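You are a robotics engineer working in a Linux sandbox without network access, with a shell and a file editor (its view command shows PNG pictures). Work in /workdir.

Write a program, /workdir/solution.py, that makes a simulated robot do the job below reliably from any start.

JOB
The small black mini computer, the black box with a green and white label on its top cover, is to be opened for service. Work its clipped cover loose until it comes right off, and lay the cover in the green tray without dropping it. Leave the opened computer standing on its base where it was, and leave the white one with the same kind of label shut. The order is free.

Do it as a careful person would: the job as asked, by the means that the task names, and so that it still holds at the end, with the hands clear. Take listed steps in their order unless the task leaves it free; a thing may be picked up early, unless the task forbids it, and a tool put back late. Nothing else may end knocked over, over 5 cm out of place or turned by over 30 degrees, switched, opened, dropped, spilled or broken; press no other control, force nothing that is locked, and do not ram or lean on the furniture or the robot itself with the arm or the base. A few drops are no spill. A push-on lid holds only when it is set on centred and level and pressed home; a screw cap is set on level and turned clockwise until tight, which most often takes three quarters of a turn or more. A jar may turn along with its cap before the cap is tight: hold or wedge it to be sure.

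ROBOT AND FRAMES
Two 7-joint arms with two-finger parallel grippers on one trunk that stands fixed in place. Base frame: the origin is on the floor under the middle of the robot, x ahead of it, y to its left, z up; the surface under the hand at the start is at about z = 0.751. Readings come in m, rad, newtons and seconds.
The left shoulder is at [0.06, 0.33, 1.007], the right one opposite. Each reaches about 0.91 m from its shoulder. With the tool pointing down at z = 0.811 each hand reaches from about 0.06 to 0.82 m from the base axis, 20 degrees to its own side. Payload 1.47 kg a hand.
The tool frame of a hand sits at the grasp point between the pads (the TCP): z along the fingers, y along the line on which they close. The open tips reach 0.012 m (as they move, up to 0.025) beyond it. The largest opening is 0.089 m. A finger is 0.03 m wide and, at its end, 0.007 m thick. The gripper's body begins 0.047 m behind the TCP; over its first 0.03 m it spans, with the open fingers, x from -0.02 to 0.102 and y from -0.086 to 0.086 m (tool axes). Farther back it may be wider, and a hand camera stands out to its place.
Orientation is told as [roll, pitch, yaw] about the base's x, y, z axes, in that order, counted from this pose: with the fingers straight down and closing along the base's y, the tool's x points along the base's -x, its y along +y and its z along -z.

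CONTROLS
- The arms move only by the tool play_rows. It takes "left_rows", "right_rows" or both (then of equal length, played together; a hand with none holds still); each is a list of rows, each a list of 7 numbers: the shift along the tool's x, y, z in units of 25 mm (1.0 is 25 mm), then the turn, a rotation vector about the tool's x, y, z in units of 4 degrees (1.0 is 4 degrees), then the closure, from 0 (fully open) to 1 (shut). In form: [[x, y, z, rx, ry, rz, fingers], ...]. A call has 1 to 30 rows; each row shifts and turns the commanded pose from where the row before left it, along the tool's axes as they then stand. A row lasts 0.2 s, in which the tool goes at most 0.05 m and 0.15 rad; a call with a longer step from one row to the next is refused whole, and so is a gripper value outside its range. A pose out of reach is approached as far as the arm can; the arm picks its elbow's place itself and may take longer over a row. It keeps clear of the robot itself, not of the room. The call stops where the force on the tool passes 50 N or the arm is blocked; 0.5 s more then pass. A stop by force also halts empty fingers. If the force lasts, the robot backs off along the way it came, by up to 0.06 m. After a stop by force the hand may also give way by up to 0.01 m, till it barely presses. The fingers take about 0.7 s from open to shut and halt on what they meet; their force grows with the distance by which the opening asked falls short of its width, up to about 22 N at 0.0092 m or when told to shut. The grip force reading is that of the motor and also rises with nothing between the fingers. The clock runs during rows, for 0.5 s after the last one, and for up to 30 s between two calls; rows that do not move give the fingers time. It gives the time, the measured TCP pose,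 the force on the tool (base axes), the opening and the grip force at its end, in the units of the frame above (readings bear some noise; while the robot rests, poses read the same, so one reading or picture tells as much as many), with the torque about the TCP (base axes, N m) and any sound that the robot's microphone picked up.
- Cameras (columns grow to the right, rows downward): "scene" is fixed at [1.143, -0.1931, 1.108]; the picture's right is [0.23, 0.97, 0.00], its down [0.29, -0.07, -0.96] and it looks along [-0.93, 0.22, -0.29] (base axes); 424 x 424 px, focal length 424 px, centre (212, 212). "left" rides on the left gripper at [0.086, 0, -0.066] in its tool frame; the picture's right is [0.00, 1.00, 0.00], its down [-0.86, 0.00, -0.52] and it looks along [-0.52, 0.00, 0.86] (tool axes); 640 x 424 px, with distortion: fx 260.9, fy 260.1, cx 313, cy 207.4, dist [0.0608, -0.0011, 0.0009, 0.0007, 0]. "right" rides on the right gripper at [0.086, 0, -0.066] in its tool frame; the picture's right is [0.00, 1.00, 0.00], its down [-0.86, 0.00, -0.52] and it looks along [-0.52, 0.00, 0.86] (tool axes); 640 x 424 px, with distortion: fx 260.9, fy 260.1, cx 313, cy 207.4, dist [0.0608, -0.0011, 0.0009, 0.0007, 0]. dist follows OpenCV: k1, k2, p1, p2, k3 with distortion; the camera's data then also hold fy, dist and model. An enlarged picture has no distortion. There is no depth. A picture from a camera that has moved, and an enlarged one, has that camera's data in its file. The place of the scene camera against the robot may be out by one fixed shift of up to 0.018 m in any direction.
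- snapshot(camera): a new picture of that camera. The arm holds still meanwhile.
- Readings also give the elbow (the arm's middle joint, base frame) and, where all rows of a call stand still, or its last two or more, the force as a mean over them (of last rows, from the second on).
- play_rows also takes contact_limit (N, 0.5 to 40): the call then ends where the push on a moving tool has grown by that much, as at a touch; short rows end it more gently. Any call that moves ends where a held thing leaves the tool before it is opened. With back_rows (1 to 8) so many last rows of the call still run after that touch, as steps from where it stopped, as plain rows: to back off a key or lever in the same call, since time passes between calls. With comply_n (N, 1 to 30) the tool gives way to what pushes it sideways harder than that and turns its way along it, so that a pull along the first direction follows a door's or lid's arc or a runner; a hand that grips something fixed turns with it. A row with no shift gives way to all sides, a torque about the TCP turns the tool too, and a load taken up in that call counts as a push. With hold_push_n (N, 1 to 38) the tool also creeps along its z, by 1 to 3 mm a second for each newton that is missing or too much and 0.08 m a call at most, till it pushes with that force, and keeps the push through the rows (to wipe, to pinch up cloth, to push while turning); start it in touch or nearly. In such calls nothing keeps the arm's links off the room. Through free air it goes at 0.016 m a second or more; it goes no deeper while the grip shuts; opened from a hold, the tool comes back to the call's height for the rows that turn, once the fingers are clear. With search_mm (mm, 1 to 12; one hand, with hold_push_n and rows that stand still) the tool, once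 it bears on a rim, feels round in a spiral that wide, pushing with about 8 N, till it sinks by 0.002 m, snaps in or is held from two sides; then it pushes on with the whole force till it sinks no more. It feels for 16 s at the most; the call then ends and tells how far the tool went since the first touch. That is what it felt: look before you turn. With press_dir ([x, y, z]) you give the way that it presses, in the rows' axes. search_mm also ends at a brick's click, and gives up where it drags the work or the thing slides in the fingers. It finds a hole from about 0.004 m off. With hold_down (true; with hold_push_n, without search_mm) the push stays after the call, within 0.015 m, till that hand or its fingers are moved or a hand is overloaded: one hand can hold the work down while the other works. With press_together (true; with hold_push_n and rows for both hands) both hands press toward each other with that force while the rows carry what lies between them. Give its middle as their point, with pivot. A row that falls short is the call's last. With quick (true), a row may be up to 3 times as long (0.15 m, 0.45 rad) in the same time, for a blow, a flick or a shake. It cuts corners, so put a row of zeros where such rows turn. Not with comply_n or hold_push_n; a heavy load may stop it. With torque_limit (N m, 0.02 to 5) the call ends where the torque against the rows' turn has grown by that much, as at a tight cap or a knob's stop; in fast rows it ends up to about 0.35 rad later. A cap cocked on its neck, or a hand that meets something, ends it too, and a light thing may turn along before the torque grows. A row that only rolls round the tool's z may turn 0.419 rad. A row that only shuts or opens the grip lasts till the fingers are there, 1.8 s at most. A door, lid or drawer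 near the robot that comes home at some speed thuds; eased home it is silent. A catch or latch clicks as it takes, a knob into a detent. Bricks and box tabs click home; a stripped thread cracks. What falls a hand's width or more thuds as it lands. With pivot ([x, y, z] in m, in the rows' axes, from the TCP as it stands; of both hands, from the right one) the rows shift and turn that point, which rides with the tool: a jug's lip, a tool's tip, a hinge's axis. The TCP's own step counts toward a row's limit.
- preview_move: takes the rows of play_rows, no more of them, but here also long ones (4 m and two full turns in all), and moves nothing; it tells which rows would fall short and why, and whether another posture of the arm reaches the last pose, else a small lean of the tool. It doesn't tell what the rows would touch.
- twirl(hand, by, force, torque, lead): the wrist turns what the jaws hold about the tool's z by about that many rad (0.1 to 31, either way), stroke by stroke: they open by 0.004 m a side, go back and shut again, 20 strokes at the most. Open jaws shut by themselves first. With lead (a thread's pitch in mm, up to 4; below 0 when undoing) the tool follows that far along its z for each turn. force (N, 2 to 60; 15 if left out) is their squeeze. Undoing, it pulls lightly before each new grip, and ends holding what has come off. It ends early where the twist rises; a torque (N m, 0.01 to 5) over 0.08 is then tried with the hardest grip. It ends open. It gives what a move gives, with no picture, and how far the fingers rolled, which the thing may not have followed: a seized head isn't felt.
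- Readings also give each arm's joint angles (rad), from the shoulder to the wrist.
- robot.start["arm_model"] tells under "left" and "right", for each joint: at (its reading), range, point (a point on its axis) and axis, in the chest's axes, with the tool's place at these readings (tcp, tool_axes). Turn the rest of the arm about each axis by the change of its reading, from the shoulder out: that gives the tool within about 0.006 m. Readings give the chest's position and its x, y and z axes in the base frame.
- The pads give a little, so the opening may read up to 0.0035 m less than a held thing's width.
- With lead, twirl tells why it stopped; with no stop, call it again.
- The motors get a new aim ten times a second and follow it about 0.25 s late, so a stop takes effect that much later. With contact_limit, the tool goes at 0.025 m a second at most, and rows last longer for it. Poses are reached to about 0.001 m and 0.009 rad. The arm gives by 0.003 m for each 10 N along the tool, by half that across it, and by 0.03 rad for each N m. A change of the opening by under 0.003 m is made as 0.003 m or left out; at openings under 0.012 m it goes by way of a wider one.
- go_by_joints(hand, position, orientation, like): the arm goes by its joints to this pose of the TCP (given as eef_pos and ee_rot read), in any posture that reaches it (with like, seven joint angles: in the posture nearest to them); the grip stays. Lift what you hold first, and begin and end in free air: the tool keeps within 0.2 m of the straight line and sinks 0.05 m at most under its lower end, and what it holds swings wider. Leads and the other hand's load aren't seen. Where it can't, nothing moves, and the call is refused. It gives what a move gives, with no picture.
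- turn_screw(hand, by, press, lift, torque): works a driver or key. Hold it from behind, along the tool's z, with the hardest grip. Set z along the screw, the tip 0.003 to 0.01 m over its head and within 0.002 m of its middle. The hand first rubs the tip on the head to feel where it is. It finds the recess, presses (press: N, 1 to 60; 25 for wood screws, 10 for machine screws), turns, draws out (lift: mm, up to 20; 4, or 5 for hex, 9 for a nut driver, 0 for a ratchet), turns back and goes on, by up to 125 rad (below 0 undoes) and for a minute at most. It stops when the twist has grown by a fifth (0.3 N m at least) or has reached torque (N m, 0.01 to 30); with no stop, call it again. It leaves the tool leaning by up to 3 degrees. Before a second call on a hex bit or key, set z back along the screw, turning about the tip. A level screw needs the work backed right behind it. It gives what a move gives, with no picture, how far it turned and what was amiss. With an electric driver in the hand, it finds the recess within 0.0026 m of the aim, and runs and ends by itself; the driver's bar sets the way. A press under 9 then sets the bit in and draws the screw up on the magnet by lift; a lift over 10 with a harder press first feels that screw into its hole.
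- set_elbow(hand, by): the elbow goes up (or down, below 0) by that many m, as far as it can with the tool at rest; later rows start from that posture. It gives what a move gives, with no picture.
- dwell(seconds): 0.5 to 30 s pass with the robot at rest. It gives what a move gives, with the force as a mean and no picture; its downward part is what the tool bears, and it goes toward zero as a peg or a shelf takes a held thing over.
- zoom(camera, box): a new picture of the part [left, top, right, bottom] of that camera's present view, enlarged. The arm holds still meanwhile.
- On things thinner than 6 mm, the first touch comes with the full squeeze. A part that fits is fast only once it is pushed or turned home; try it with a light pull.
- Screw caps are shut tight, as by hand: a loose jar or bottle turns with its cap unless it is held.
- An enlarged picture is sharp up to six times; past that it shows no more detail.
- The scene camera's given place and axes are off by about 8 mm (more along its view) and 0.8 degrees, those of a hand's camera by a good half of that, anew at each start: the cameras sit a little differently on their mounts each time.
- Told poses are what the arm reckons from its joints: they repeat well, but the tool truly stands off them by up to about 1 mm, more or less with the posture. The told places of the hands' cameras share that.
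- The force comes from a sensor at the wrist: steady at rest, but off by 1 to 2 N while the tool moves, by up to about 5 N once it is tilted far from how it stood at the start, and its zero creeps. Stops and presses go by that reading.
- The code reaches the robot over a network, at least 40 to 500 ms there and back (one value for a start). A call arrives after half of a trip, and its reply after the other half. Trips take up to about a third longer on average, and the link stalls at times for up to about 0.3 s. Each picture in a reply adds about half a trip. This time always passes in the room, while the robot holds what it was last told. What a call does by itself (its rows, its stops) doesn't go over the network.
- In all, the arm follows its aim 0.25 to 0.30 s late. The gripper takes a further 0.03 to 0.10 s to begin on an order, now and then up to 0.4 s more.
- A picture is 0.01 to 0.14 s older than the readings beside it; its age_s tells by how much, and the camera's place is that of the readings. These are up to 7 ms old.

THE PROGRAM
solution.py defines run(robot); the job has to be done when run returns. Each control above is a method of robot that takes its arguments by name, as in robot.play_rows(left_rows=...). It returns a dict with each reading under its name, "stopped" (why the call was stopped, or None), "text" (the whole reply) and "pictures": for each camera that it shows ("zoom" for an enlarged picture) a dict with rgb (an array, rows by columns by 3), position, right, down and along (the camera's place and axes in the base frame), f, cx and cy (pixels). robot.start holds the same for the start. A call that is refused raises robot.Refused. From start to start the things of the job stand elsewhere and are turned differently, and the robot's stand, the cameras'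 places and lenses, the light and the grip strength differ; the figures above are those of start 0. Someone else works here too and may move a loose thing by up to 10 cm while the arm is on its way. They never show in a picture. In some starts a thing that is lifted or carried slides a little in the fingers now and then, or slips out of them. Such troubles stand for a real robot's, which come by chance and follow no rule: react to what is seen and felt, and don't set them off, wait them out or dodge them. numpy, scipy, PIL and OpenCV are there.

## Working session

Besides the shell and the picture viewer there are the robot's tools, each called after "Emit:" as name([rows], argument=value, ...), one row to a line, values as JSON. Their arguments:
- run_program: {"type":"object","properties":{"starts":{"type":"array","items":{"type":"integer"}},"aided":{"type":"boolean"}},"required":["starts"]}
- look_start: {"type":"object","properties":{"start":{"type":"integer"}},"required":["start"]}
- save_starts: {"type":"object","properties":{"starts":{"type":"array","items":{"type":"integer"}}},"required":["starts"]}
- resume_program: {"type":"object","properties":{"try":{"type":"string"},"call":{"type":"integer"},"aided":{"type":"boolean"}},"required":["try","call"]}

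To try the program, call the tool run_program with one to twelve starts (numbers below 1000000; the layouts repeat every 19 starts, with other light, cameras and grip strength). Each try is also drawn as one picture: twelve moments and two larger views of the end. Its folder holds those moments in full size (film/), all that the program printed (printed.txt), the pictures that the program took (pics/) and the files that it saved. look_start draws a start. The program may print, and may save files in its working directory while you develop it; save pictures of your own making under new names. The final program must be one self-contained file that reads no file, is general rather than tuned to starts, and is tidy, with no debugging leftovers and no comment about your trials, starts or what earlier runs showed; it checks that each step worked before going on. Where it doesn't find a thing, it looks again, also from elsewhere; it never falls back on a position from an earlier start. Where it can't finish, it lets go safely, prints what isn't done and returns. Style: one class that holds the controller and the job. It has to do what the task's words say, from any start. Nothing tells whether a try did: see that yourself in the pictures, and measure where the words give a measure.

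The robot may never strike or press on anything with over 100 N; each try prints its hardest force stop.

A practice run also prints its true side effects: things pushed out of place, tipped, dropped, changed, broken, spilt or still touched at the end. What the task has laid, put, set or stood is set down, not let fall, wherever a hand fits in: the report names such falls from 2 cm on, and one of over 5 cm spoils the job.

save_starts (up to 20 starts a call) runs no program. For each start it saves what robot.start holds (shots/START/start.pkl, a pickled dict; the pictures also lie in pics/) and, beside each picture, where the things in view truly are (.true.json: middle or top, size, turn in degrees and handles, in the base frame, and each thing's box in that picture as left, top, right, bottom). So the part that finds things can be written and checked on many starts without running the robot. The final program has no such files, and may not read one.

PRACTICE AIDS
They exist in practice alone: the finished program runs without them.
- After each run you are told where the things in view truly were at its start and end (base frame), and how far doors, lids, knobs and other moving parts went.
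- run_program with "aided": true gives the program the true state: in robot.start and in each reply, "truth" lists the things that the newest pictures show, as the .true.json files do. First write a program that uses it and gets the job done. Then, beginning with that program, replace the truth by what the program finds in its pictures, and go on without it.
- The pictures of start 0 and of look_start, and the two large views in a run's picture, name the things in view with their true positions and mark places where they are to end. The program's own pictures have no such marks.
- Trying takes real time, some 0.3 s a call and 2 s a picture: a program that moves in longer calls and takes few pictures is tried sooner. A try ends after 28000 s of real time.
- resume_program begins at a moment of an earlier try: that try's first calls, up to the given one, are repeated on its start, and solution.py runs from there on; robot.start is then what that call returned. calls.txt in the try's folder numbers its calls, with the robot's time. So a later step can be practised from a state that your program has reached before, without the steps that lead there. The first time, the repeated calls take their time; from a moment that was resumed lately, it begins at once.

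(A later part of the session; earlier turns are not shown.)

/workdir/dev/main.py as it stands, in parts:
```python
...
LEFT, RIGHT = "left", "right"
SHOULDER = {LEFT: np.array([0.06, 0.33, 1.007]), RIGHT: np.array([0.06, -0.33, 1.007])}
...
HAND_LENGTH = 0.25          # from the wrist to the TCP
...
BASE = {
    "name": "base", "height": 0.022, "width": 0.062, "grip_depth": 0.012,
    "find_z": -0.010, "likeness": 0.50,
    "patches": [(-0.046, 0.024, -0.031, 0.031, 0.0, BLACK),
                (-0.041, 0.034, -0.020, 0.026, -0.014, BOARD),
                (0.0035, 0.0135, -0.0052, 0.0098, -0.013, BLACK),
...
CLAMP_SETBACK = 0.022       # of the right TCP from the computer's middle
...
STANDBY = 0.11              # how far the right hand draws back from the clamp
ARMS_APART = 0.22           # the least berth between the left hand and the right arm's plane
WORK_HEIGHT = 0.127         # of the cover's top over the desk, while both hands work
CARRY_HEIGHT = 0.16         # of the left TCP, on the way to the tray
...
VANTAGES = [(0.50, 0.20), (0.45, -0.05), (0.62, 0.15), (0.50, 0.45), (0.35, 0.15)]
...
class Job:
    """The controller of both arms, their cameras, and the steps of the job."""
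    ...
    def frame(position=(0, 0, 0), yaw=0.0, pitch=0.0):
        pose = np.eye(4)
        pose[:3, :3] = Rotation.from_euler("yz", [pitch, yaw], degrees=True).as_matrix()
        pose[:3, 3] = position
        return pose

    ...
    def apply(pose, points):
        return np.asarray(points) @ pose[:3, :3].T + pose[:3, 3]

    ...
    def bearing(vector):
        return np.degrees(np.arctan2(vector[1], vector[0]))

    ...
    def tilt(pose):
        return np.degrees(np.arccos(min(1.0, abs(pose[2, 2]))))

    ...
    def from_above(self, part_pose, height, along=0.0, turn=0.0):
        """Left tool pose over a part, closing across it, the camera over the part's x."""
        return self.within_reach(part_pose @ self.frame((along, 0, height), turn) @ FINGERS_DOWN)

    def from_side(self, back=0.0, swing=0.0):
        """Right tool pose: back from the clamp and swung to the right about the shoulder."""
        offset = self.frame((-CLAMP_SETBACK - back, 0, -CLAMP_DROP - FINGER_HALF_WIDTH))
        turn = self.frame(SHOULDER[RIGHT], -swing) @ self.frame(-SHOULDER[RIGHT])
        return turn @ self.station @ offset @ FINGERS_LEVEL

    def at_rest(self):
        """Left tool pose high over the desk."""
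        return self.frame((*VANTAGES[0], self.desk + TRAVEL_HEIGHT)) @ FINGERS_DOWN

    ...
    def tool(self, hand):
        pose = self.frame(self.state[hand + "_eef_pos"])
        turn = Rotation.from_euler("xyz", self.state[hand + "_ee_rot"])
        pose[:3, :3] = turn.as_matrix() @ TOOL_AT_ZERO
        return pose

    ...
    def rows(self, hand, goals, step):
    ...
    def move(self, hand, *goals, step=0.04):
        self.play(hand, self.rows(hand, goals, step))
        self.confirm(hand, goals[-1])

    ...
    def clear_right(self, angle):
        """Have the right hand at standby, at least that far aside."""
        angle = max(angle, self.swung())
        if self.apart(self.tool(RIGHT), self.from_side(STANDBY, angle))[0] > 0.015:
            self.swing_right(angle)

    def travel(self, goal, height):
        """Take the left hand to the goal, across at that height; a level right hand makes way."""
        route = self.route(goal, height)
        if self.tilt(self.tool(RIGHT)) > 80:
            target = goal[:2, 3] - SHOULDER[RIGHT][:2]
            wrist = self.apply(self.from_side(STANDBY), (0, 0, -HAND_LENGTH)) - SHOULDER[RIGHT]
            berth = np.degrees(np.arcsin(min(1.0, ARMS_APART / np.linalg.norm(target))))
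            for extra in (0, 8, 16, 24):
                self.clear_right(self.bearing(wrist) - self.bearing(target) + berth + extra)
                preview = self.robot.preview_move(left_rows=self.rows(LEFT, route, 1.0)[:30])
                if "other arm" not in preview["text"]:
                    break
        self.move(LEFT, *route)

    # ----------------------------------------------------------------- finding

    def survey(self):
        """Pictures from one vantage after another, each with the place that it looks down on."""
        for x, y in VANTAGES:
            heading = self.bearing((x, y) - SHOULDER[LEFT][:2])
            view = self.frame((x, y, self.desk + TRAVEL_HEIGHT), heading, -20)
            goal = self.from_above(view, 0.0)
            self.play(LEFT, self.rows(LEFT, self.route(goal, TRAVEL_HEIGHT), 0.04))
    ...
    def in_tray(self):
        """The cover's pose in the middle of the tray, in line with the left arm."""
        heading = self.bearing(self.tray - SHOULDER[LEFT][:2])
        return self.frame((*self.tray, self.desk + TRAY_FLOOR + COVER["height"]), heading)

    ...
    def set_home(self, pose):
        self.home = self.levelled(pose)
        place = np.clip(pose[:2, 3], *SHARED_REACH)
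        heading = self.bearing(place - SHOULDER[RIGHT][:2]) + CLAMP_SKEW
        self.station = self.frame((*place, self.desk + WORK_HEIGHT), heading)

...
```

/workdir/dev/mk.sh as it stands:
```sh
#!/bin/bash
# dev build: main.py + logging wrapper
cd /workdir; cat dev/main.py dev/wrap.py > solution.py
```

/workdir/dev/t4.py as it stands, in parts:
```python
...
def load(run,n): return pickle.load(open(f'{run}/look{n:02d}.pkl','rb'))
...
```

```bash
cd /workdir && grep -n "" runs/024_start36/log.txt | sed -n '/lay_cover/,$p' | head -90 | cut -c1-330; grep -n "shift" runs/024_start36/log.txt
```

```text
80:> lay_cover
81: > find_tray
82:  > travel <0.4830 -0.1948 0.9218 h-51.1 t0.0> 0.1600
83:   > swing_right 27.1692
84:    play right list14 t=92 <0.6688 -0.2692 0.8510 h48.2 t89.9> w 0.064 0.0624 F [0.3, 0.0, -1.1] 
85:   play left list19 t=96 <0.4826 -0.1943 0.9226 h-51.3 t0.3> w 0.064 0.0624 F [0.4, 0.7, 0.2] 
86:  look left 12
87:  locate_tray left [ 0.505 -0.222] 0.1200 -> [ 0.499  -0.2235] 
88: > set_down <0.4990 -0.2235 0.7618 h-51.6 t0.0> 0.0360
89:  > check_grasp
90:   look left 13
91:   locate cover <0.4830 -0.1948 0.9120 h-51.3 t0.7> 0.0300 -> <0.4830 -0.1948 0.9119 h-51.4 t0.7> 0.84
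92:  = grasp <0.0006 0.0000 0.0106 h0.0 t0.4> seen <0.0006 0.0000 0.0107 h0.0 t0.4>
93:  play left list6 t=100 <0.4989 -0.2236 0.8402 h-51.5 t2.5> w 0.064 0.0624 F [0.4, 0.2, 0.0] 
94:  > check_grasp
95:   look left 14
96:   locate cover <0.4996 -0.2244 0.8297 h-51.5 t2.9> 0.0300 -> <0.4997 -0.2246 0.8300 h-51.6 t2.9> 0.85
97:  = grasp <0.0006 0.0000 0.0106 h0.0 t0.4> seen <0.0008 0.0000 0.0102 h0.0 t0.4>
98:  play left list3 t=102 <0.4993 -0.2238 0.8133 h-51.5 t2.8> w 0.064 0.0624 F [0.5, 0.6, 0.9] 
99:  play left list17 t=103 <0.4988 -0.2225 0.8059 h-51.5 t2.6> w 0.064 0.0624 F [0.1, 0.6, 0.1] TOUCH
100:  play left list1 t=104 <0.4980 -0.2232 0.8391 h-51.5 t2.4> w 0.064 0.0624 F [0.6, 0.7, -0.8] 
101:  !! set_down RuntimeError('the cover did not come down on its place')
102: !! lay_cover RuntimeError('the cover did not come down on its place')
103:> lay_cover
104: > find_tray
105:  > travel <0.4773 -0.1961 0.9218 h-51.6 t0.0> 0.1600
106:   play left list4 t=108 <0.4776 -0.1964 0.9224 h-52.0 t0.2> w 0.064 0.0624 F [0.6, 0.3, 0.5] 
107:  look left 15
108:  locate_tray left [ 0.499  -0.2235] 0.1200 -> [ 0.499  -0.2235] 
109: > set_down <0.4990 -0.2235 0.7618 h-51.6 t0.0> 0.0360
110:  > check_grasp
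111:   look left 16
112:   locate cover <0.4779 -0.1968 0.9118 h-52.0 t0.3> 0.0300 -> <0.4777 -0.1970 0.9116 h-52.1 t0.4> 0.83
113:  = grasp <0.0006 0.0000 0.0106 h0.0 t0.4> seen <0.0006 0.0000 0.0108 h0.0 t0.4>
114:  play left list6 t=111 <0.4984 -0.2227 0.8401 h-51.3 t2.6> w 0.064 0.0624 F [0.2, 0.4, 0.0] 
115:  > check_grasp
116:   look left 17
117:   locate cover <0.4991 -0.2235 0.8296 h-51.3 t3.0> 0.0300 -> <0.4993 -0.2238 0.8293 h-51.5 t3.1> 0.84
118:  = grasp <0.0006 0.0000 0.0106 h0.0 t0.4> seen <0.0009 0.0000 0.0109 h0.0 t0.5>
119:  play left list3 t=113 <0.4994 -0.2242 0.8130 h-51.7 t3.2> w 0.064 0.0624 F [0.5, 0.1, 0.9] 
120:  play left list17 t=114 <0.4991 -0.2237 0.8035 h-51.7 t3.1> w 0.064 0.0624 F [-0.1, 1.1, 0.8] TOUCH
121:  play left list1 t=116 <0.4988 -0.2235 0.8427 h-51.8 t2.5> w 0.064 0.0624 F [0.5, 0.3, 0.8] 
122:  !! set_down RuntimeError('the cover did not come down on its place')
123: !! lay_cover RuntimeError('the cover did not come down on its place')
124:> lay_cover
125: > find_tray
126:  > travel <0.4773 -0.1961 0.9218 h-51.6 t0.0> 0.1600
127:   play left list5 t=119 <0.4776 -0.1962 0.9221 h-51.5 t0.2> w 0.064 0.0624 F [0.4, 0.3, -0.3] 
128:  look left 18
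129:  locate_tray left [ 0.499  -0.2235] 0.1200 -> [ 0.499  -0.2235] 
130: > set_down <0.4990 -0.2235 0.7618 h-51.6 t0.0> 0.0360
131:  > check_grasp
132:   look left 19
133:   locate cover <0.4779 -0.1967 0.9115 h-51.5 t0.5> 0.0300 -> <0.4779 -0.1968 0.9118 h-51.6 t0.6> 0.84
134:  = grasp <0.0006 0.0000 0.0106 h0.0 t0.4> seen <0.0007 0.0000 0.0103 h0.0 t0.5>
135:  play left list6 t=123 <0.4987 -0.2234 0.8417 h-51.5 t2.5> w 0.064 0.0624 F [0.6, 0.5, -0.1] 
136:  > check_grasp
137:   look left 20
138:   locate cover <0.4994 -0.2242 0.8312 h-51.5 t2.9> 0.0300 -> <0.4994 -0.2247 0.8314 h-51.6 t2.9> 0.85
139:  = grasp <0.0006 0.0000 0.0106 h0.0 t0.4> seen <0.0010 0.0000 0.0103 h0.0 t0.4>
140:  play left list3 t=125 <0.4995 -0.2235 0.8137 h-51.5 t3.0> w 0.064 0.0624 F [0.5, 0.0, 1.2] 
141:  play left list16 t=128 <0.4995 -0.2232 0.8023 h-51.6 t2.9> w 0.064 0.0624 F [-0.2, 0.6, 0.5] TOUCH
142:  play left list1 t=129 <0.4986 -0.2233 0.8419 h-51.6 t2.3> w 0.064 0.0624 F [0.3, 0.0, 0.7] 
143:  !! set_down RuntimeError('the cover did not come down on its place')
144: !! lay_cover RuntimeError('the cover did not come down on its place')
145:> lay_cover
146: > find_tray
147:  > travel <0.4773 -0.1961 0.9218 h-51.6 t0.0> 0.1600
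148:   play left list5 t=133 <0.4770 -0.1962 0.9214 h-51.6 t0.2> w 0.064 0.0624 F [0.4, 0.5, 0.1] 
149:  look left 21
150:  locate_tray left [ 0.499  -0.2235] 0.1200 -> [ 0.499  -0.2235] 
151: > set_down <0.4990 -0.2235 0.7618 h-51.6 t0.0> 0.0360
152:  > check_grasp
153:   look left 22
154:   locate cover <0.4773 -0.1967 0.9108 h-51.6 t0.5> 0.0300 -> <0.4772 -0.1970 0.9106 h-51.8 t0.5> 0.83
155:  = grasp <0.0006 0.0000 0.0106 h0.0 t0.4> seen <0.0008 0.0000 0.0108 h0.0 t0.4>
156:  play left list6 t=136 <0.4990 -0.2228 0.8400 h-51.6 t2.7> w 0.064 0.0624 F [-0.1, 0.4, -0.3] 
157:  > check_grasp
158:   look left 23
159:   locate cover <0.4997 -0.2236 0.8295 h-51.6 t3.1> 0.0300 -> <0.4997 -0.2240 0.8297 h-51.7 t3.1> 0.84
160:  = grasp <0.0006 0.0000 0.0106 h0.0 t0.4> seen <0.0009 0.0000 0.0104 h0.0 t0.4>
161:  play left list3 t=138 <0.4997 -0.2240 0.8145 h-51.5 t3.1> w 0.064 0.0624 F [0.6, 0.3, 1.3] 
162:  play left list17 t=142 <0.4986 -0.2234 0.8029 h-51.6 t2.5> w 0.064 0.0624 F [-0.6, 0.7, 0.9] TOUCH
163:  play left list1 t=143 <0.4996 -0.2229 0.8423 h-51.5 t2.9> w 0.064 0.0624 F [0.6, 0.7, 0.8] 
164:  !! set_down RuntimeError('the cover did not come down on its place')
165: !! lay_cover RuntimeError('the cover did not come down on its place')
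166:> lay_cover
167: > find_tray
168:  > travel <0.4773 -0.1961 0.9218 h-51.6 t0.0> 0.1600
169:   play left list4 t=146 <0.4770 -0.1969 0.9222 h-51.6 t0.2> w 0.064 0.0624 F [0.3, 0.3, -0.2] 
36: = shift [-0.002  -0.0039  0.0062] desk 0.7508
```

```bash
cd /workdir && grep -n "" runs/024_start36/log.txt | sed -n '170,260p' | cut -c1-330; grep -n "TOUCH" runs/024_start36/log.txt | cut -c1-250
```

```text
170:  look left 24
171:  locate_tray left [ 0.499  -0.2235] 0.1200 -> [ 0.499  -0.2235] 
172: > set_down <0.4990 -0.2235 0.7618 h-51.6 t0.0> 0.0360
173:  > check_grasp
174:   look left 25
175:   locate cover <0.4773 -0.1973 0.9116 h-51.6 t0.3> 0.0300 -> <0.4773 -0.1974 0.9115 h-51.7 t0.4> 0.83
176:  = grasp <0.0006 0.0000 0.0106 h0.0 t0.4> seen <0.0006 0.0000 0.0107 h0.0 t0.4>
177:  play left list6 t=149 <0.4986 -0.2228 0.8403 h-51.5 t3.0> w 0.064 0.0624 F [0.0, 0.3, 0.0] 
178:  > check_grasp
179:   look left 26
180:   locate cover <0.4993 -0.2237 0.8298 h-51.5 t3.4> 0.0300 -> <0.5000 -0.2235 0.8301 h-51.6 t3.4> 0.83
181:  = grasp <0.0006 0.0000 0.0106 h0.0 t0.4> seen <0.0009 0.0000 0.0103 h0.0 t0.3>
182:  play left list3 t=151 <0.4996 -0.2233 0.8145 h-51.4 t2.6> w 0.064 0.0624 F [0.5, 0.4, 0.9] 
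183:  play left list16 t=154 <0.4990 -0.2232 0.8038 h-51.5 t2.3> w 0.064 0.0624 F [0.4, 0.8, 0.1] TOUCH
184:  play left list1 t=156 <0.4986 -0.2225 0.8400 h-52.0 t2.6> w 0.064 0.0624 F [0.1, 0.7, -0.1] 
185:  !! set_down RuntimeError('the cover did not come down on its place')
186: !! lay_cover RuntimeError('the cover did not come down on its place')
187:> lay_cover
188: > find_tray
189:  > travel <0.4773 -0.1961 0.9218 h-51.6 t0.0> 0.1600
190:   play left list4 t=159 <0.4762 -0.1960 0.9222 h-51.6 t0.2> w 0.064 0.0624 F [0.4, 0.5, 0.0] 
191:  look left 27
192:  locate_tray left [ 0.499  -0.2235] 0.1200 -> [ 0.499  -0.2235] 
193: > set_down <0.4990 -0.2235 0.7618 h-51.6 t0.0> 0.0360
194:  > check_grasp
195:   look left 28
196:   locate cover <0.4766 -0.1965 0.9116 h-51.6 t0.5> 0.0300 -> <0.4767 -0.1967 0.9110 h-51.7 t0.5> 0.84
197:  = grasp <0.0006 0.0000 0.0106 h0.0 t0.4> seen <0.0008 0.0000 0.0112 h0.0 t0.4>
198:  play left list6 t=163 <0.4997 -0.2233 0.8420 h-51.2 t2.3> w 0.064 0.0624 F [0.1, 0.5, 0.0] 
199:  > check_grasp
200:   look left 29
201:   locate cover <0.5004 -0.2240 0.8314 h-51.2 t2.7> 0.0300 -> <0.5002 -0.2239 0.8316 h-51.3 t2.7> 0.84
202:  = grasp <0.0006 0.0000 0.0106 h0.0 t0.4> seen <0.0004 0.0000 0.0104 h0.0 t0.4>
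203:  play left list3 t=165 <0.5002 -0.2238 0.8144 h-51.6 t3.3> w 0.064 0.0624 F [0.4, -0.1, 1.1] 
204:  play left list17 t=168 <0.4989 -0.2228 0.8007 h-51.8 t2.9> w 0.064 0.0624 F [-0.8, 1.5, 0.1] TOUCH
205:  play left list2 t=171 <0.4988 -0.2229 0.8398 h-51.7 t2.3> w 0.064 0.0624 F [0.2, 0.5, -0.1] 
206:  !! set_down RuntimeError('the cover did not come down on its place')
207: !! lay_cover RuntimeError('the cover did not come down on its place')
208:> empty_hand left
209: play left list30 t=176 <0.4982 -0.2238 0.8013 h-51.8 t2.5> w 0.064 0.0624 F [0.0, 0.7, 0.1] TOUCH
210: play left list2 t=177 <0.4982 -0.2236 0.8009 h-51.4 t2.6> w 0.0732 0.0624 F [0.3, 0.7, 0.3] 
211: play left list2 t=178 <0.4985 -0.2235 0.8608 h-51.3 t2.6> w 0.0732 0.0624 F [0.2, 0.3, -0.3] 
212:> set_base_back
213: > look_at_clamp base
214:  play left list20 t=184 <0.6337 0.1192 0.9381 h63.0 t0.4> w 0.0732 0.0624 F [0.1, 0.4, 0.1] 
215:  > swing_right 0
216:   play right list19 t=189 <0.5717 0.0022 0.8507 h2.0 t90.0> w 0.0732 0.0624 F [0.1, 0.2, -0.9] 
217:  play right list6 t=191 <0.6223 0.0989 0.8504 h176.8 t89.9> w 0.0732 0.0624 F [-0.5, -0.2, -1.1] 
218:  look left 30
219:  locate base <0.6322 0.1194 0.8728 h63.1 t0.0> 0.0400 -> <0.6335 0.1207 0.8736 h63.6 t1.0> 0.78
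220: > take base <0.6335 0.1207 0.8736 h63.6 t1.0> 0.0158
221:  play left list2 t=193 <0.6335 0.1188 0.9379 h62.9 t0.4> w 0.0732 0.0624 F [0.2, 0.4, -0.1] 
222:  play left list1 t=195 <0.6407 0.1350 0.9141 h63.4 t0.3> w 0.0732 0.0624 F [0.2, 0.3, 0.2] 
223:  play left list11 t=198 <0.6410 0.1345 0.8815 h63.9 t0.3> w 0.0732 0.0624 F [0.3, 0.7, 0.4] 
224:  play left list2 t=199 <0.6409 0.1343 0.8816 h63.9 t0.3> w 0.0664 0.0624 F [0.3, 0.7, 0.3] 
225:  play left list2 t=201 <0.6408 0.1344 0.8817 h63.9 t0.3> w 0.0628 0.0624 F [-0.2, 0.8, 0.8] 
226:  > check_grasp
227:   look left 31
228:   locate base <0.6340 0.1205 0.8736 h63.9 t0.1> 0.0300 -> <0.6336 0.1211 0.8725 h63.6 t0.9> 0.64
229:  = grasp <-0.0156 0.0000 0.0080 h0.0 t0.2> seen <-0.0152 0.0000 0.0091 h0.0 t0.5>
230: play right list2 t=202 <0.6222 0.0989 0.8504 h175.4 t89.9> w 0.0628 0.0884 F [-0.2, 0.2, -0.1] 
231: > swing_right 25
232:  play right list13 t=206 <0.6642 -0.2457 0.8515 h-150.2 t90.0> w 0.0628 0.0884 F [0.1, 0.0, -0.2] 
233: > set_down <0.6322 0.1194 0.7726 h0.0 t0.0> 0.0220
234:  > check_grasp
235:   look left 32
236:   locate base <0.6341 0.1205 0.8732 h63.9 t0.1> 0.0300 -> <0.6337 0.1210 0.8722 h63.6 t0.9> 0.64
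237:  = grasp <-0.0156 0.0000 0.0080 h0.0 t0.2> seen <-0.0152 0.0000 0.0091 h0.0 t0.5>
238:  play left list13 t=210 <0.6477 0.1198 0.8328 h-0.0 t0.2> w 0.0628 0.0884 F [-0.1, 0.7, 0.2] 
239:  > check_grasp
240:   look left 33
241:   locate base <0.6322 0.1198 0.8248 h-0.0 t0.2> 0.0300 -> <0.6322 0.1199 0.8244 h-0.3 t0.7> 0.71
242:  = grasp <-0.0156 0.0000 0.0080 h0.0 t0.2> seen <-0.0155 0.0000 0.0084 h0.0 t0.6>
243:  play left list3 t=213 <0.6490 0.1190 0.8042 h-0.0 t0.2> w 0.0628 0.0884 F [0.2, 0.5, 0.0] 
244:  play left list12 t=216 <0.6482 0.1193 0.7816 h-0.0 t0.2> w 0.0628 0.0884 F [0.2, 0.7, 0.7] TOUCH
245:  > let_go base
246:   play left list2 t=218 <0.6473 0.1194 0.7804 h-0.0 t0.2> w 0.0716 0.0884 F [0.2, 0.6, 0.2] 
247:   play left list2 t=219 <0.6468 0.1195 0.8299 h-0.0 t0.2> w 0.0716 0.0884 F [0.1, 0.4, 0.2] 
248: > find base 0.0220
249:  > close_look base <0.6322 0.1194 0.7728 h0.0 t0.0>
250:   > travel <0.6322 0.1194 0.8378 h0.0 t0.0> 0.0000
251:    play left list3 t=221 <0.6321 0.1196 0.8379 h-0.0 t0.2> w 0.0716 0.0884 F [0.3, 0.7, 0.1] 
252:   look left 34
253:   locate base <0.6322 0.1194 0.7728 h0.0 t0.0> 0.1200 -> <0.6328 0.1198 0.7746 h-0.1 t0.8> 0.79
254:> clear_hands
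255: > empty_hand left
256: > empty_hand right
257: > travel <0.5000 0.2000 1.0608 h0.0 t0.0> 0.3100
258:  play left list11 t=226 <0.4999 0.1985 1.0620 h0.1 t0.4> w 0.072 0.0884 F [0.0, 0.5, 0.5] 
259: play right list3 t=227 <0.6636 -0.2451 0.9513 h38.0 t89.9> w 0.0716 0.0884 F [-0.4, -0.1, -0.2] 
33:  play left list14 t=39 <0.6325 0.1198 0.8028 h0.0 t0.1> w 0.0 0.0888 F [0.6, 0.2, 0.2] TOUCH
99:  play left list17 t=103 <0.4988 -0.2225 0.8059 h-51.5 t2.6> w 0.064 0.0624 F [0.1, 0.6, 0.1] TOUCH
120:  play left list17 t=114 <0.4991 -0.2237 0.8035 h-51.7 t3.1> w 0.064 0.0624 F [-0.1, 1.1, 0.8] TOUCH
141:  play left list16 t=128 <0.4995 -0.2232 0.8023 h-51.6 t2.9> w 0.064 0.0624 F [-0.2, 0.6, 0.5] TOUCH
162:  play left list17 t=142 <0.4986 -0.2234 0.8029 h-51.6 t2.5> w 0.064 0.0624 F [-0.6, 0.7, 0.9] TOUCH
183:  play left list16 t=154 <0.4990 -0.2232 0.8038 h-51.5 t2.3> w 0.064 0.0624 F [0.4, 0.8, 0.1] TOUCH
204:  play left list17 t=168 <0.4989 -0.2228 0.8007 h-51.8 t2.9> w 0.064 0.0624 F [-0.8, 1.5, 0.1] TOUCH
209: play left list30 t=176 <0.4982 -0.2238 0.8013 h-51.8 t2.5> w 0.064 0.0624 F [0.0, 0.7, 0.1] TOUCH
244:  play left list12 t=216 <0.6482 0.1193 0.7816 h-0.0 t0.2> w 0.0628 0.0884 F [0.2, 0.7, 0.7] TOUCH
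```

```bash
cd /workdir && python -c "
from PIL import Image
a=[Image.open('runs/024_start36/look%02d.png'%i) for i in (12,13,14)]
import glob
f=sorted(glob.glob('runs/024_start36/film/*.png')); print(f)
b=Image.open(f[6]); print(b.size)
W=Image.new('RGB',(1280,848))
W.paste(a[0],(0,0));W.paste(a[2],(640,0));W.paste(b,(0,424));W.paste(Image.open(f[7]),(640,424));W.save('/tmp/v.png')"
```

```text
['runs/024_start36/film/00_0s.png', 'runs/024_start36/film/01_19s.png', 'runs/024_start36/film/02_41s.png', 'runs/024_start36/film/03_51s.png', 'runs/024_start36/film/04_69s.png', 'runs/024_start36/film/05_87s.png', 'runs/024_start36/film/06_103s.png', 'runs/024_start36/film/07_125s.png', 'runs/024_start36/film/08_149s.png', 'runs/024_start36/film/09_166s.png', 'runs/024_start36/film/10_199s.png', 'runs/024_start36/film/11_227s.png']
(640, 400)
```

View /tmp/v.png

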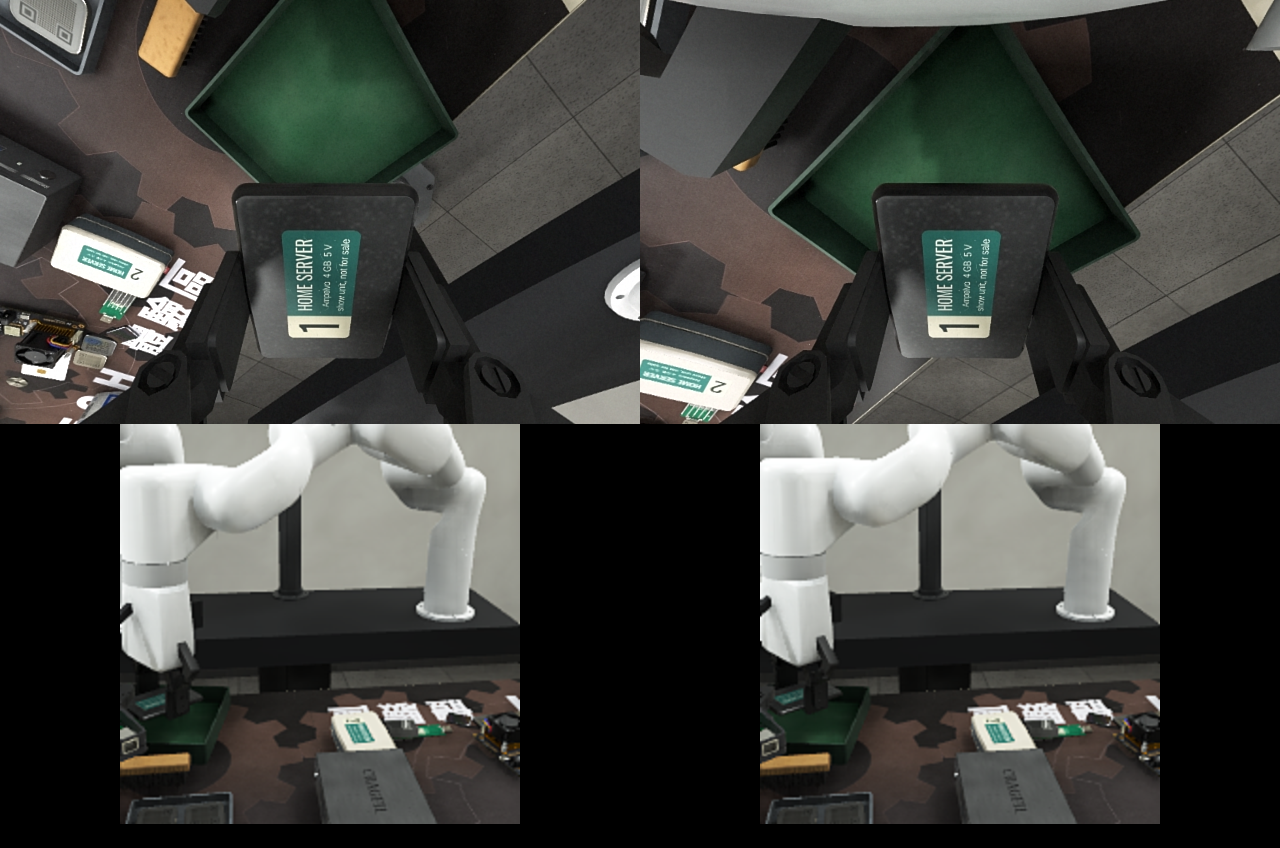

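```bash
cd /workdir && ls shots | head -50; ls dev; python - <<'E'
import json,glob
d=json.load(open(glob.glob('shots/0/pics/*scene.true.json')[0]))
print(type(d), (d[:2] if isinstance(d,list) else list(d.items())[:2]))
E
grep -h "swing_right" runs/0{19,20,21}_*/log.txt 2>/dev/null | sort | uniq -c | sort -k4 -n | tail -30
```

```text
0
1
10
11
12
13
14
15
16
17
18
2
3
4
5
6
7
8
9
e1.py
e2.py
e3.py
e4.py
e5.py
e6.py
e7.py
k2.py
k3.py
kin.py
lib.py
m0.png
m12.png
m16.png
m4.png
m8.png
main.py
main_v1.py
main_v2.py
main_v3.py
meas.py
mk.sh
mksab.py
mont.py
o.png
ortho.py
sab.py
sum.sh
t1.py
t2.py
t3.py
t4.py
t5.py
t6.py
t7.py
t8.py
tr.py
v.png
v1.png
v2.png
wrap.py
x1.py
<class 'dict'> [('time_s', 0.0), ('things', [{'name': 'black mini computer', 'centre': [0.583, 0.169, 0.762], 'size': [0.093, 0.062, 0.022], 'yaw': 0.0, 'tilt': 0, 'foot_top_z': [0.751, 0.773], 'box': [325, 287, 385, 322]}, {'name': 'black computer lid', 'centre': [0.583, 0.169, 0.774], 'size': [0.094, 0.064, 0.009], 'yaw': 0.0, 'tilt': 0, 'foot_top_z': [0.769, 0.778], 'box': [326, 280, 385, 310]}, {'name': 'green dice tray', 'top': [0.425, -0.242, 0.753], 'size': [0.144, 0.144], 'yaw': 102.0}, {'name': 'water can cap', 'centre': [0.423, 0.401, 0.926], 'size': [0.04, 0.039, 0.016], 'yaw': 21.0, 'tilt': 0, 'foot_top_z': [0.918, 0.934], 'box': [412, 177, 424, 188]}, {'name': 'water can', 'centre': [0.423, 0.401, 0.841], 'size': [0.063, 0.062, 0.18], 'yaw': 21.0, 'tilt': 0, 'foot_top_z': [0.751, 0.931], 'box': [396, 186, 424, 266]}, {'name': 'bare miner board fan', 'centre': [0.543, 0.263, 0.779], 'moves': 'turns', 'axis': [0.0, 0.0, 1.0], 'pivot': [0.543, 0.263, 0.779], 'now': 0.0, 'shut_open': [0.0, 360.0], 'box': [379, 271, 398, 278]}, {'name': 'bare miner board', 'centre': [0.564, 0.263, 0.769], 'size':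 [0.097, 0.057, 0.036], 'yaw': 13.0, 'tilt': 0, 'foot_top_z': [0.751, 0.787], 'box': [364, 268, 420, 310]}, {'name': 'blued backup plate', 'centre': [0.494, 0.265, 0.753], 'size': [0.04, 0.04, 0.004], 'yaw': 8.0, 'tilt': 0, 'foot_top_z': [0.751, 0.755], 'box': [360, 273, 376, 284]}, {'name': 'square blank backup plate', 'centre': [0.492, 0.306, 0.753], 'size': [0.04, 0.04, 0.004], 'yaw': 8.0, 'tilt': 0, 'foot_top_z': [0.751, 0.755]}, {'name': 'small heat-tinted plate', 'centre': [0.477, 0.226, 0.753], 'size': [0.027, 0.034, 0.004], 'yaw': -30.0, 'tilt': 0, 'foot_top_z': [0.751, 0.754], 'box': [342, 273, 360, 282]}, {'name': 'green dice tray', 'centre': [0.425, -0.242, 0.765], 'size': [0.15, 0.15, 0.028], 'yaw': 12.0, 'tilt': 0, 'foot_top_z': [0.751, 0.779], 'box': [59, 254, 157, 314]}, {'name': 'bench dust brush', 'centre': [0.565, -0.2, 0.766], 'size': [0.14, 0.022, 0.03], 'yaw': 90.0, 'tilt': 0, 'foot_top_z': [0.751, 0.781], 'box': [84, 301, 177, 331]}, {'name': 'white chip card', 'centre': [0.538, 0.352, 0.751], 'size': [0.054, 0.086, 0.001], 'yaw': 9.0, 'tilt': 0, 'foot_top_z': [0.751, 0.752], 'box': [404, 279, 424, 296]}, {'name': 'cased miner fan', 'centre': [0.639, 0.305, 0.784], 'moves': 'turns', 'axis': [0.0, 0.0, 1.0], 'pivot': [0.639, 0.305, 0.785], 'now': 0.0, 'shut_open': [0.0, 360.0]}, {'name': 'black server memory card', 'centre': [0.54, 0.169, 0.755], 'size': [0.011, 0.001, 0.015], 'yaw': -90.0, 'tilt': 90, 'foot_top_z': [0.755, 0.756]}, {'name': 'green stick miner', 'centre': [0.504, 0.161, 0.759], 'size': [0.026, 0.017, 0.086], 'yaw': 0.0, 'tilt': 90, 'foot_top_z': [0.751, 0.768], 'box': [303, 277, 340, 291]}])]
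      1     > swing_right 27.6451
      1    > swing_right 27.6688
      1    > swing_right 27.8026
      1     > swing_right 28.0152
      1    > swing_right 28.6021
      1     > swing_right 28.6072
      1    > swing_right 28.7838
      1    > swing_right 29.0114
      1    > swing_right 29.2277
      1    > swing_right 29.5024
      1    > swing_right 29.8451
      1    > swing_right 29.9006
      1     > swing_right 30.0379
      1    > swing_right 30.8519
      1     > swing_right 31.1875
      1     > swing_right 31.4412
      1     > swing_right 31.5528
      1     > swing_right 32.6085
      1     > swing_right 32.6274
      1     > swing_right 33.1633
      1     > swing_right 33.1893
      1    > swing_right 34.4200
      1     > swing_right 34.4803
      1     > swing_right 34.5397
      1     > swing_right 36.7998
      1    > swing_right 38.5665
      1     > swing_right 42.3741
      1    > swing_right 44.2269
      1    > swing_right 56.5887
      1     > swing_right 59.4941
```

```bash
cd /workdir && cat > dev/t9.py <<'E'
import json,glob,sys,numpy as np,pickle
sys.path.insert(0,'/workdir/dev')
import main as M
from main import *
def things(s):
    out={}
    for f in glob.glob(f'shots/{s}/pics/*.true.json'):
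        for t in json.load(open(f))['things']:
            if 'centre' in t and 'size' in t: out[(t['name'],tuple(t['centre']))]=t
    return list(out.values())
class R: start=None
def job(s):
    T=things(s); j=Job(R)
    c=[t for t in T if t['name']=='black computer lid'][0]
    tr=[t for t in T if t['name']=='green dice tray'][0]
    j.set_home(j.frame((*c['centre'][:2],0.778),c['yaw'])); j.tray=np.array(tr['centre'][:2])
    return j,T
def seg(p,a,b):
    t=np.clip((p-a)@(b-a)/((b-a)@(b-a)),0,1); return np.linalg.norm(p-a-t*(b-a))
if __name__=='__main__':
  for s in range(19):
    try: j,T=job(s)
    except Exception as e: print(s,'n/a'); continue
    goal=j.from_above(j.in_tray(),CARRY_HEIGHT,-0.035)
    target=goal[:2,3]-SHOULDER[RIGHT][:2]
    wrist=j.apply(j.from_side(STANDBY),(0,0,-HAND_LENGTH))-SHOULDER[RIGHT]
    berth=np.degrees(np.arcsin(min(1,ARMS_APART/np.linalg.norm(target))))
    sw=max(0,j.bearing(wrist)-j.bearing(target)+berth)
    P=j.from_side(STANDBY,sw)
    tip=j.apply(P,(0,0,0.055))[:2]; w=j.apply(P,(0,0,-HAND_LENGTH))[:2]
    L=j.from_above(j.in_tray(),0.011)
    cam=j.apply(L,(0.1,0,-0.066))[:2]
    tall=[(t['name'],t['centre'][:2],t['foot_top_z'][1]) for t in T if t['foot_top_z'][1]>0.79 and t['centre'][1]<0.0]
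    print(s,'home',j.home[:2,3],'tray',j.tray,'sw %.0f lean %.0f'%(sw,j.tilt(L)),'tcp-hand %.3f cam-hand %.3f cam-arm %.3f'%(seg(L[:2,3],w,tip),seg(cam,w,tip),seg(cam,SHOULDER[RIGHT][:2],w)),tall)
E
python dev/t9.py
```

```text
0 home [0.583 0.169] tray [ 0.425 -0.242] sw 39 lean 0 tcp-hand 0.200 cam-hand 0.100 cam-arm 0.135 []
1 n/a
2 home [0.632 0.17 ] tray [ 0.476 -0.162] sw 24 lean 0 tcp-hand 0.163 cam-hand 0.063 cam-arm 0.126 []
3 home [0.683 0.219] tray [ 0.53  -0.148] sw 25 lean 0 tcp-hand 0.172 cam-hand 0.072 cam-arm 0.130 []
4 home [0.583 0.169] tray [ 0.422 -0.161] sw 24 lean 0 tcp-hand 0.174 cam-hand 0.075 cam-arm 0.117 []
5 home [0.632 0.22 ] tray [ 0.479 -0.155] sw 27 lean 0 tcp-hand 0.184 cam-hand 0.084 cam-arm 0.122 []
6 home [0.632 0.12 ] tray [ 0.472 -0.229] sw 29 lean 0 tcp-hand 0.161 cam-hand 0.062 cam-arm 0.139 []
7 home [0.682 0.17 ] tray [ 0.536 -0.21 ] sw 29 lean 6 tcp-hand 0.161 cam-hand 0.069 cam-arm 0.146 []
8 home [0.632 0.22 ] tray [ 0.499 -0.178] sw 30 lean 0 tcp-hand 0.177 cam-hand 0.077 cam-arm 0.129 []
9 home [0.632 0.12 ] tray [ 0.477 -0.24 ] sw 31 lean 3 tcp-hand 0.160 cam-hand 0.064 cam-arm 0.144 []
10 home [0.633 0.169] tray [ 0.473 -0.191] sw 28 lean 0 tcp-hand 0.175 cam-hand 0.075 cam-arm 0.128 []
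11 home [0.632 0.22 ] tray [ 0.491 -0.136] sw 24 lean 0 tcp-hand 0.169 cam-hand 0.069 cam-arm 0.123 []
12 home [0.582 0.12 ] tray [ 0.428 -0.223] sw 30 lean 0 tcp-hand 0.164 cam-hand 0.065 cam-arm 0.133 []
13 home [0.683 0.169] tray [ 0.521 -0.159] sw 22 lean 0 tcp-hand 0.158 cam-hand 0.058 cam-arm 0.135 []
14 home [0.632 0.12 ] tray [ 0.466 -0.231] sw 30 lean 0 tcp-hand 0.167 cam-hand 0.067 cam-arm 0.138 []
15 n/a
16 home [0.682 0.17 ] tray [ 0.534 -0.242] sw 33 lean 12 tcp-hand 0.169 cam-hand 0.086 cam-arm 0.152 []
17 home [0.632 0.12 ] tray [ 0.501 -0.224] sw 28 lean 4 tcp-hand 0.137 cam-hand 0.042 cam-arm 0.154 []
18 home [0.682 0.12 ] tray [ 0.521 -0.251] sw 30 lean 11 tcp-hand 0.158 cam-hand 0.073 cam-arm 0.155 []
```

```bash
cd /workdir && cat > /tmp/t.py <<'E'
import sys; sys.path.insert(0,'dev')
from t9 import *
for s in range(19):
    print(s,[(t['name'],t['centre'][:2],t['foot_top_z'][1]) for t in things(s) if t['centre'][1]<-0.3])
from PIL import Image
W=Image.new('RGB',(1280,848))
for k,s in enumerate((0,7,12,17)):
    W.paste(Image.open(glob.glob(f'shots/{s}/pics/*right.png')[0]),(640*(k%2),424*(k//2)))
W.save('/tmp/v.png')
E
python /tmp/t.py
```

```text
0 []
1 []
2 []
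3 []
4 []
5 []
6 [('spare washer', [0.679, -0.316], 0.754)]
7 []
8 []
9 []
10 []
11 []
12 []
13 []
14 []
15 []
16 []
17 [('spare washer', [0.679, -0.316], 0.754), ('spare washer', [0.71, -0.316], 0.754)]
18 []
```

View /tmp/v.png

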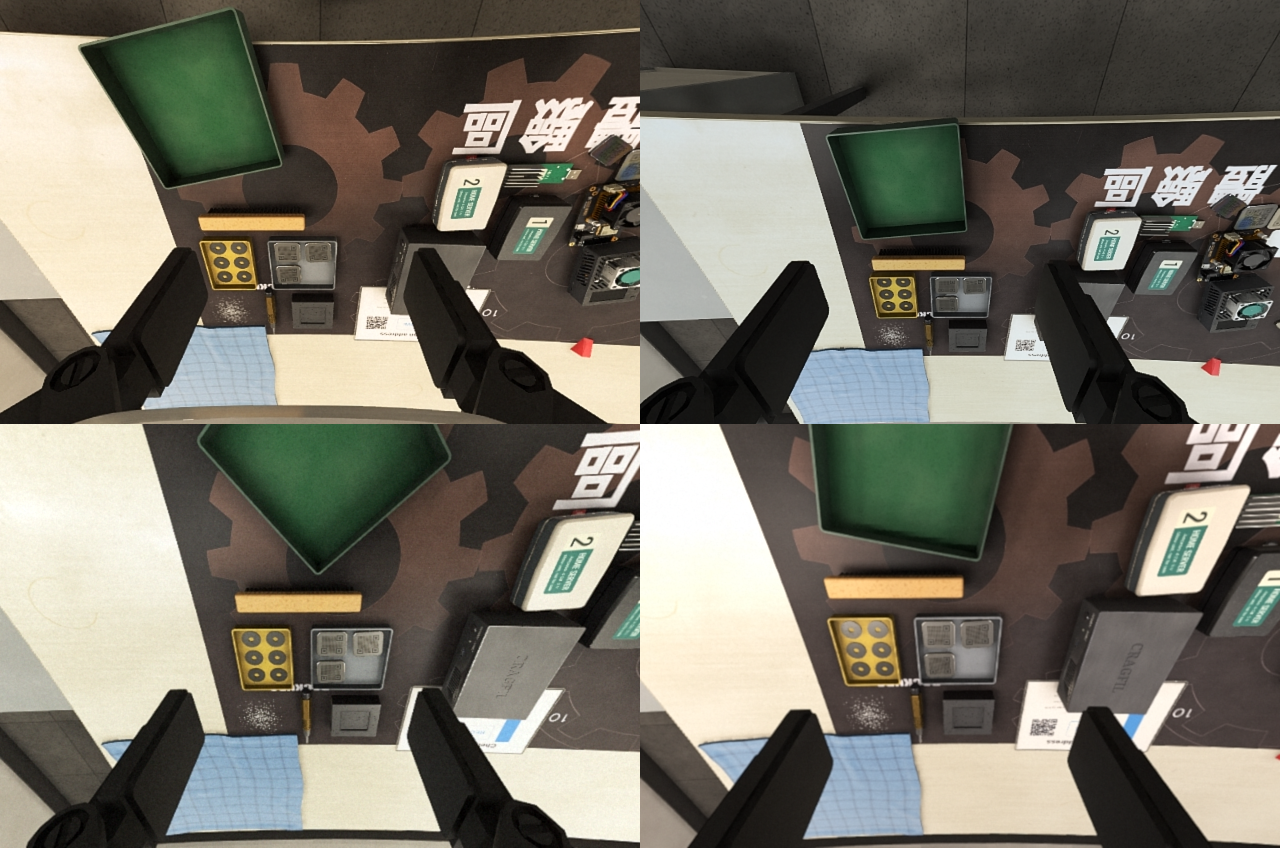

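```bash
cd /workdir && python - <<'E'
s=open('dev/main.py').read()
old=s[s.index('    def travel(self, goal, height):'):s.index('    # ----------------------------------------------------------------- finding')]
new='''    def berth(self, goal):
        """The swing that keeps all of the right arm, hand and load clear of the left hand."""
        for swing in range(70, 0, -2):
            wrist, tip = self.apply(self.from_side(STANDBY, swing),
                                    [(0, 0, -HAND_LENGTH), (0, 0, CLAMP_SETBACK + BASE["width"])])
            arm = np.r_[np.linspace(SHOULDER[RIGHT], wrist), np.linspace(wrist, tip)]
            if np.linalg.norm(arm[:, :2] - goal[:2, 3], axis=1).min() < ARMS_APART:
                return swing
        return 0

    def travel(self, goal, height):
        """Take the left hand to the goal, across at that height; a level right hand makes way."""
        route = self.route(goal, height)
        if self.tilt(self.tool(RIGHT)) > 80:
            for extra in (0, 8, 16):
                self.clear_right(self.berth(goal) + extra)
                preview = self.robot.preview_move(left_rows=self.rows(LEFT, route, 1.0)[:30])
                if "other arm" not in preview["text"]:
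                    break
        self.move(LEFT, *route)

'''
s=s.replace(old,new)
s=s.replace("ARMS_APART = 0.22           # the least berth between the left hand and the right arm's plane","ARMS_APART = 0.26           # from the left TCP to the right arm, with room for the camera")
open('dev/main.py','w').write(s)
t=open('dev/t9.py').read()
t=t.replace("    P=j.from_side(STANDBY,sw)","    print('   old %.0f'%sw,'home',j.berth(j.from_above(j.home,0.06)),'rest',j.berth(j.at_rest()),[j.berth(j.frame((*v,1))) for v in VANTAGES],end=' ');sw=j.berth(goal)\n    P=j.from_side(STANDBY,sw)").replace(",tall)",",P[:2,3].round(2))")
open('dev/t9.py','w').write(t)
E
python dev/t9.py
```

```text
   old 47 home 18 rest 12 [12, 26, 20, 0, 4] 0 home [0.583 0.169] tray [ 0.425 -0.242] sw 46 lean 0 tcp-hand 0.246 cam-hand 0.148 cam-arm 0.184 [ 0.66 -0.41]
1 n/a
   old 30 home 18 rest 10 [10, 22, 18, 0, 0] 2 home [0.632 0.17 ] tray [ 0.476 -0.162] sw 30 lean 0 tcp-hand 0.211 cam-hand 0.112 cam-arm 0.176 [ 0.7  -0.26]
   old 30 home 16 rest 8 [8, 20, 18, 0, 0] 3 home [0.683 0.219] tray [ 0.53  -0.148] sw 30 lean 0 tcp-hand 0.217 cam-hand 0.117 cam-arm 0.176 [ 0.77 -0.24]
   old 32 home 18 rest 12 [12, 26, 20, 0, 4] 4 home [0.583 0.169] tray [ 0.422 -0.161] sw 32 lean 0 tcp-hand 0.225 cam-hand 0.125 cam-arm 0.171 [ 0.66 -0.26]
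   old 33 home 16 rest 12 [12, 24, 20, 0, 2] 5 home [0.632 0.22 ] tray [ 0.479 -0.155] sw 32 lean 0 tcp-hand 0.224 cam-hand 0.124 cam-arm 0.166 [ 0.73 -0.25]
   old 36 home 18 rest 8 [8, 20, 16, 0, 0] 6 home [0.632 0.12 ] tray [ 0.472 -0.229] sw 38 lean 0 tcp-hand 0.224 cam-hand 0.126 cam-arm 0.201 [ 0.67 -0.38]
   old 34 home 16 rest 6 [6, 18, 16, 0, 0] 7 home [0.682 0.17 ] tray [ 0.536 -0.21 ] sw 36 lean 6 tcp-hand 0.220 cam-hand 0.130 cam-arm 0.205 [ 0.74 -0.35]
   old 36 home 16 rest 12 [12, 24, 20, 0, 2] 8 home [0.632 0.22 ] tray [ 0.499 -0.178] sw 36 lean 0 tcp-hand 0.225 cam-hand 0.126 cam-arm 0.179 [ 0.74 -0.29]
   old 38 home 18 rest 8 [8, 20, 16, 0, 0] 9 home [0.632 0.12 ] tray [ 0.477 -0.24 ] sw 38 lean 3 tcp-hand 0.212 cam-hand 0.117 cam-arm 0.195 [ 0.67 -0.38]
   old 34 home 18 rest 10 [10, 22, 18, 0, 0] 10 home [0.633 0.169] tray [ 0.473 -0.191] sw 34 lean 0 tcp-hand 0.220 cam-hand 0.120 cam-arm 0.176 [ 0.7  -0.31]
   old 30 home 16 rest 12 [12, 24, 20, 0, 2] 11 home [0.632 0.22 ] tray [ 0.491 -0.136] sw 30 lean 0 tcp-hand 0.216 cam-hand 0.116 cam-arm 0.172 [ 0.73 -0.22]
   old 38 home 20 rest 10 [10, 26, 18, 0, 2] 12 home [0.582 0.12 ] tray [ 0.428 -0.223] sw 38 lean 0 tcp-hand 0.215 cam-hand 0.115 cam-arm 0.184 [ 0.63 -0.36]
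   old 28 home 16 rest 6 [6, 18, 16, 0, 0] 13 home [0.683 0.169] tray [ 0.521 -0.159] sw 30 lean 0 tcp-hand 0.222 cam-hand 0.123 cam-arm 0.198 [ 0.74 -0.28]
   old 37 home 18 rest 8 [8, 20, 16, 0, 0] 14 home [0.632 0.12 ] tray [ 0.466 -0.231] sw 38 lean 0 tcp-hand 0.224 cam-hand 0.126 cam-arm 0.196 [ 0.67 -0.38]
15 n/a
   old 39 home 16 rest 6 [6, 18, 16, 0, 0] 16 home [0.682 0.17 ] tray [ 0.534 -0.242] sw 40 lean 12 tcp-hand 0.225 cam-hand 0.144 cam-arm 0.210 [ 0.74 -0.4 ]
   old 34 home 18 rest 8 [8, 20, 16, 0, 0] 17 home [0.632 0.12 ] tray [ 0.501 -0.224] sw 38 lean 4 tcp-hand 0.216 cam-hand 0.123 cam-arm 0.225 [ 0.67 -0.38]
   old 36 home 18 rest 4 [4, 16, 14, 0, 0] 18 home [0.682 0.12 ] tray [ 0.521 -0.251] sw 38 lean 11 tcp-hand 0.217 cam-hand 0.134 cam-arm 0.213 [ 0.7  -0.41]
```

```bash
cd /workdir && dev/mk.sh && python -m py_compile solution.py && awk 'length>100' dev/main.py | wc -l && echo built
```

```text
0
built
```

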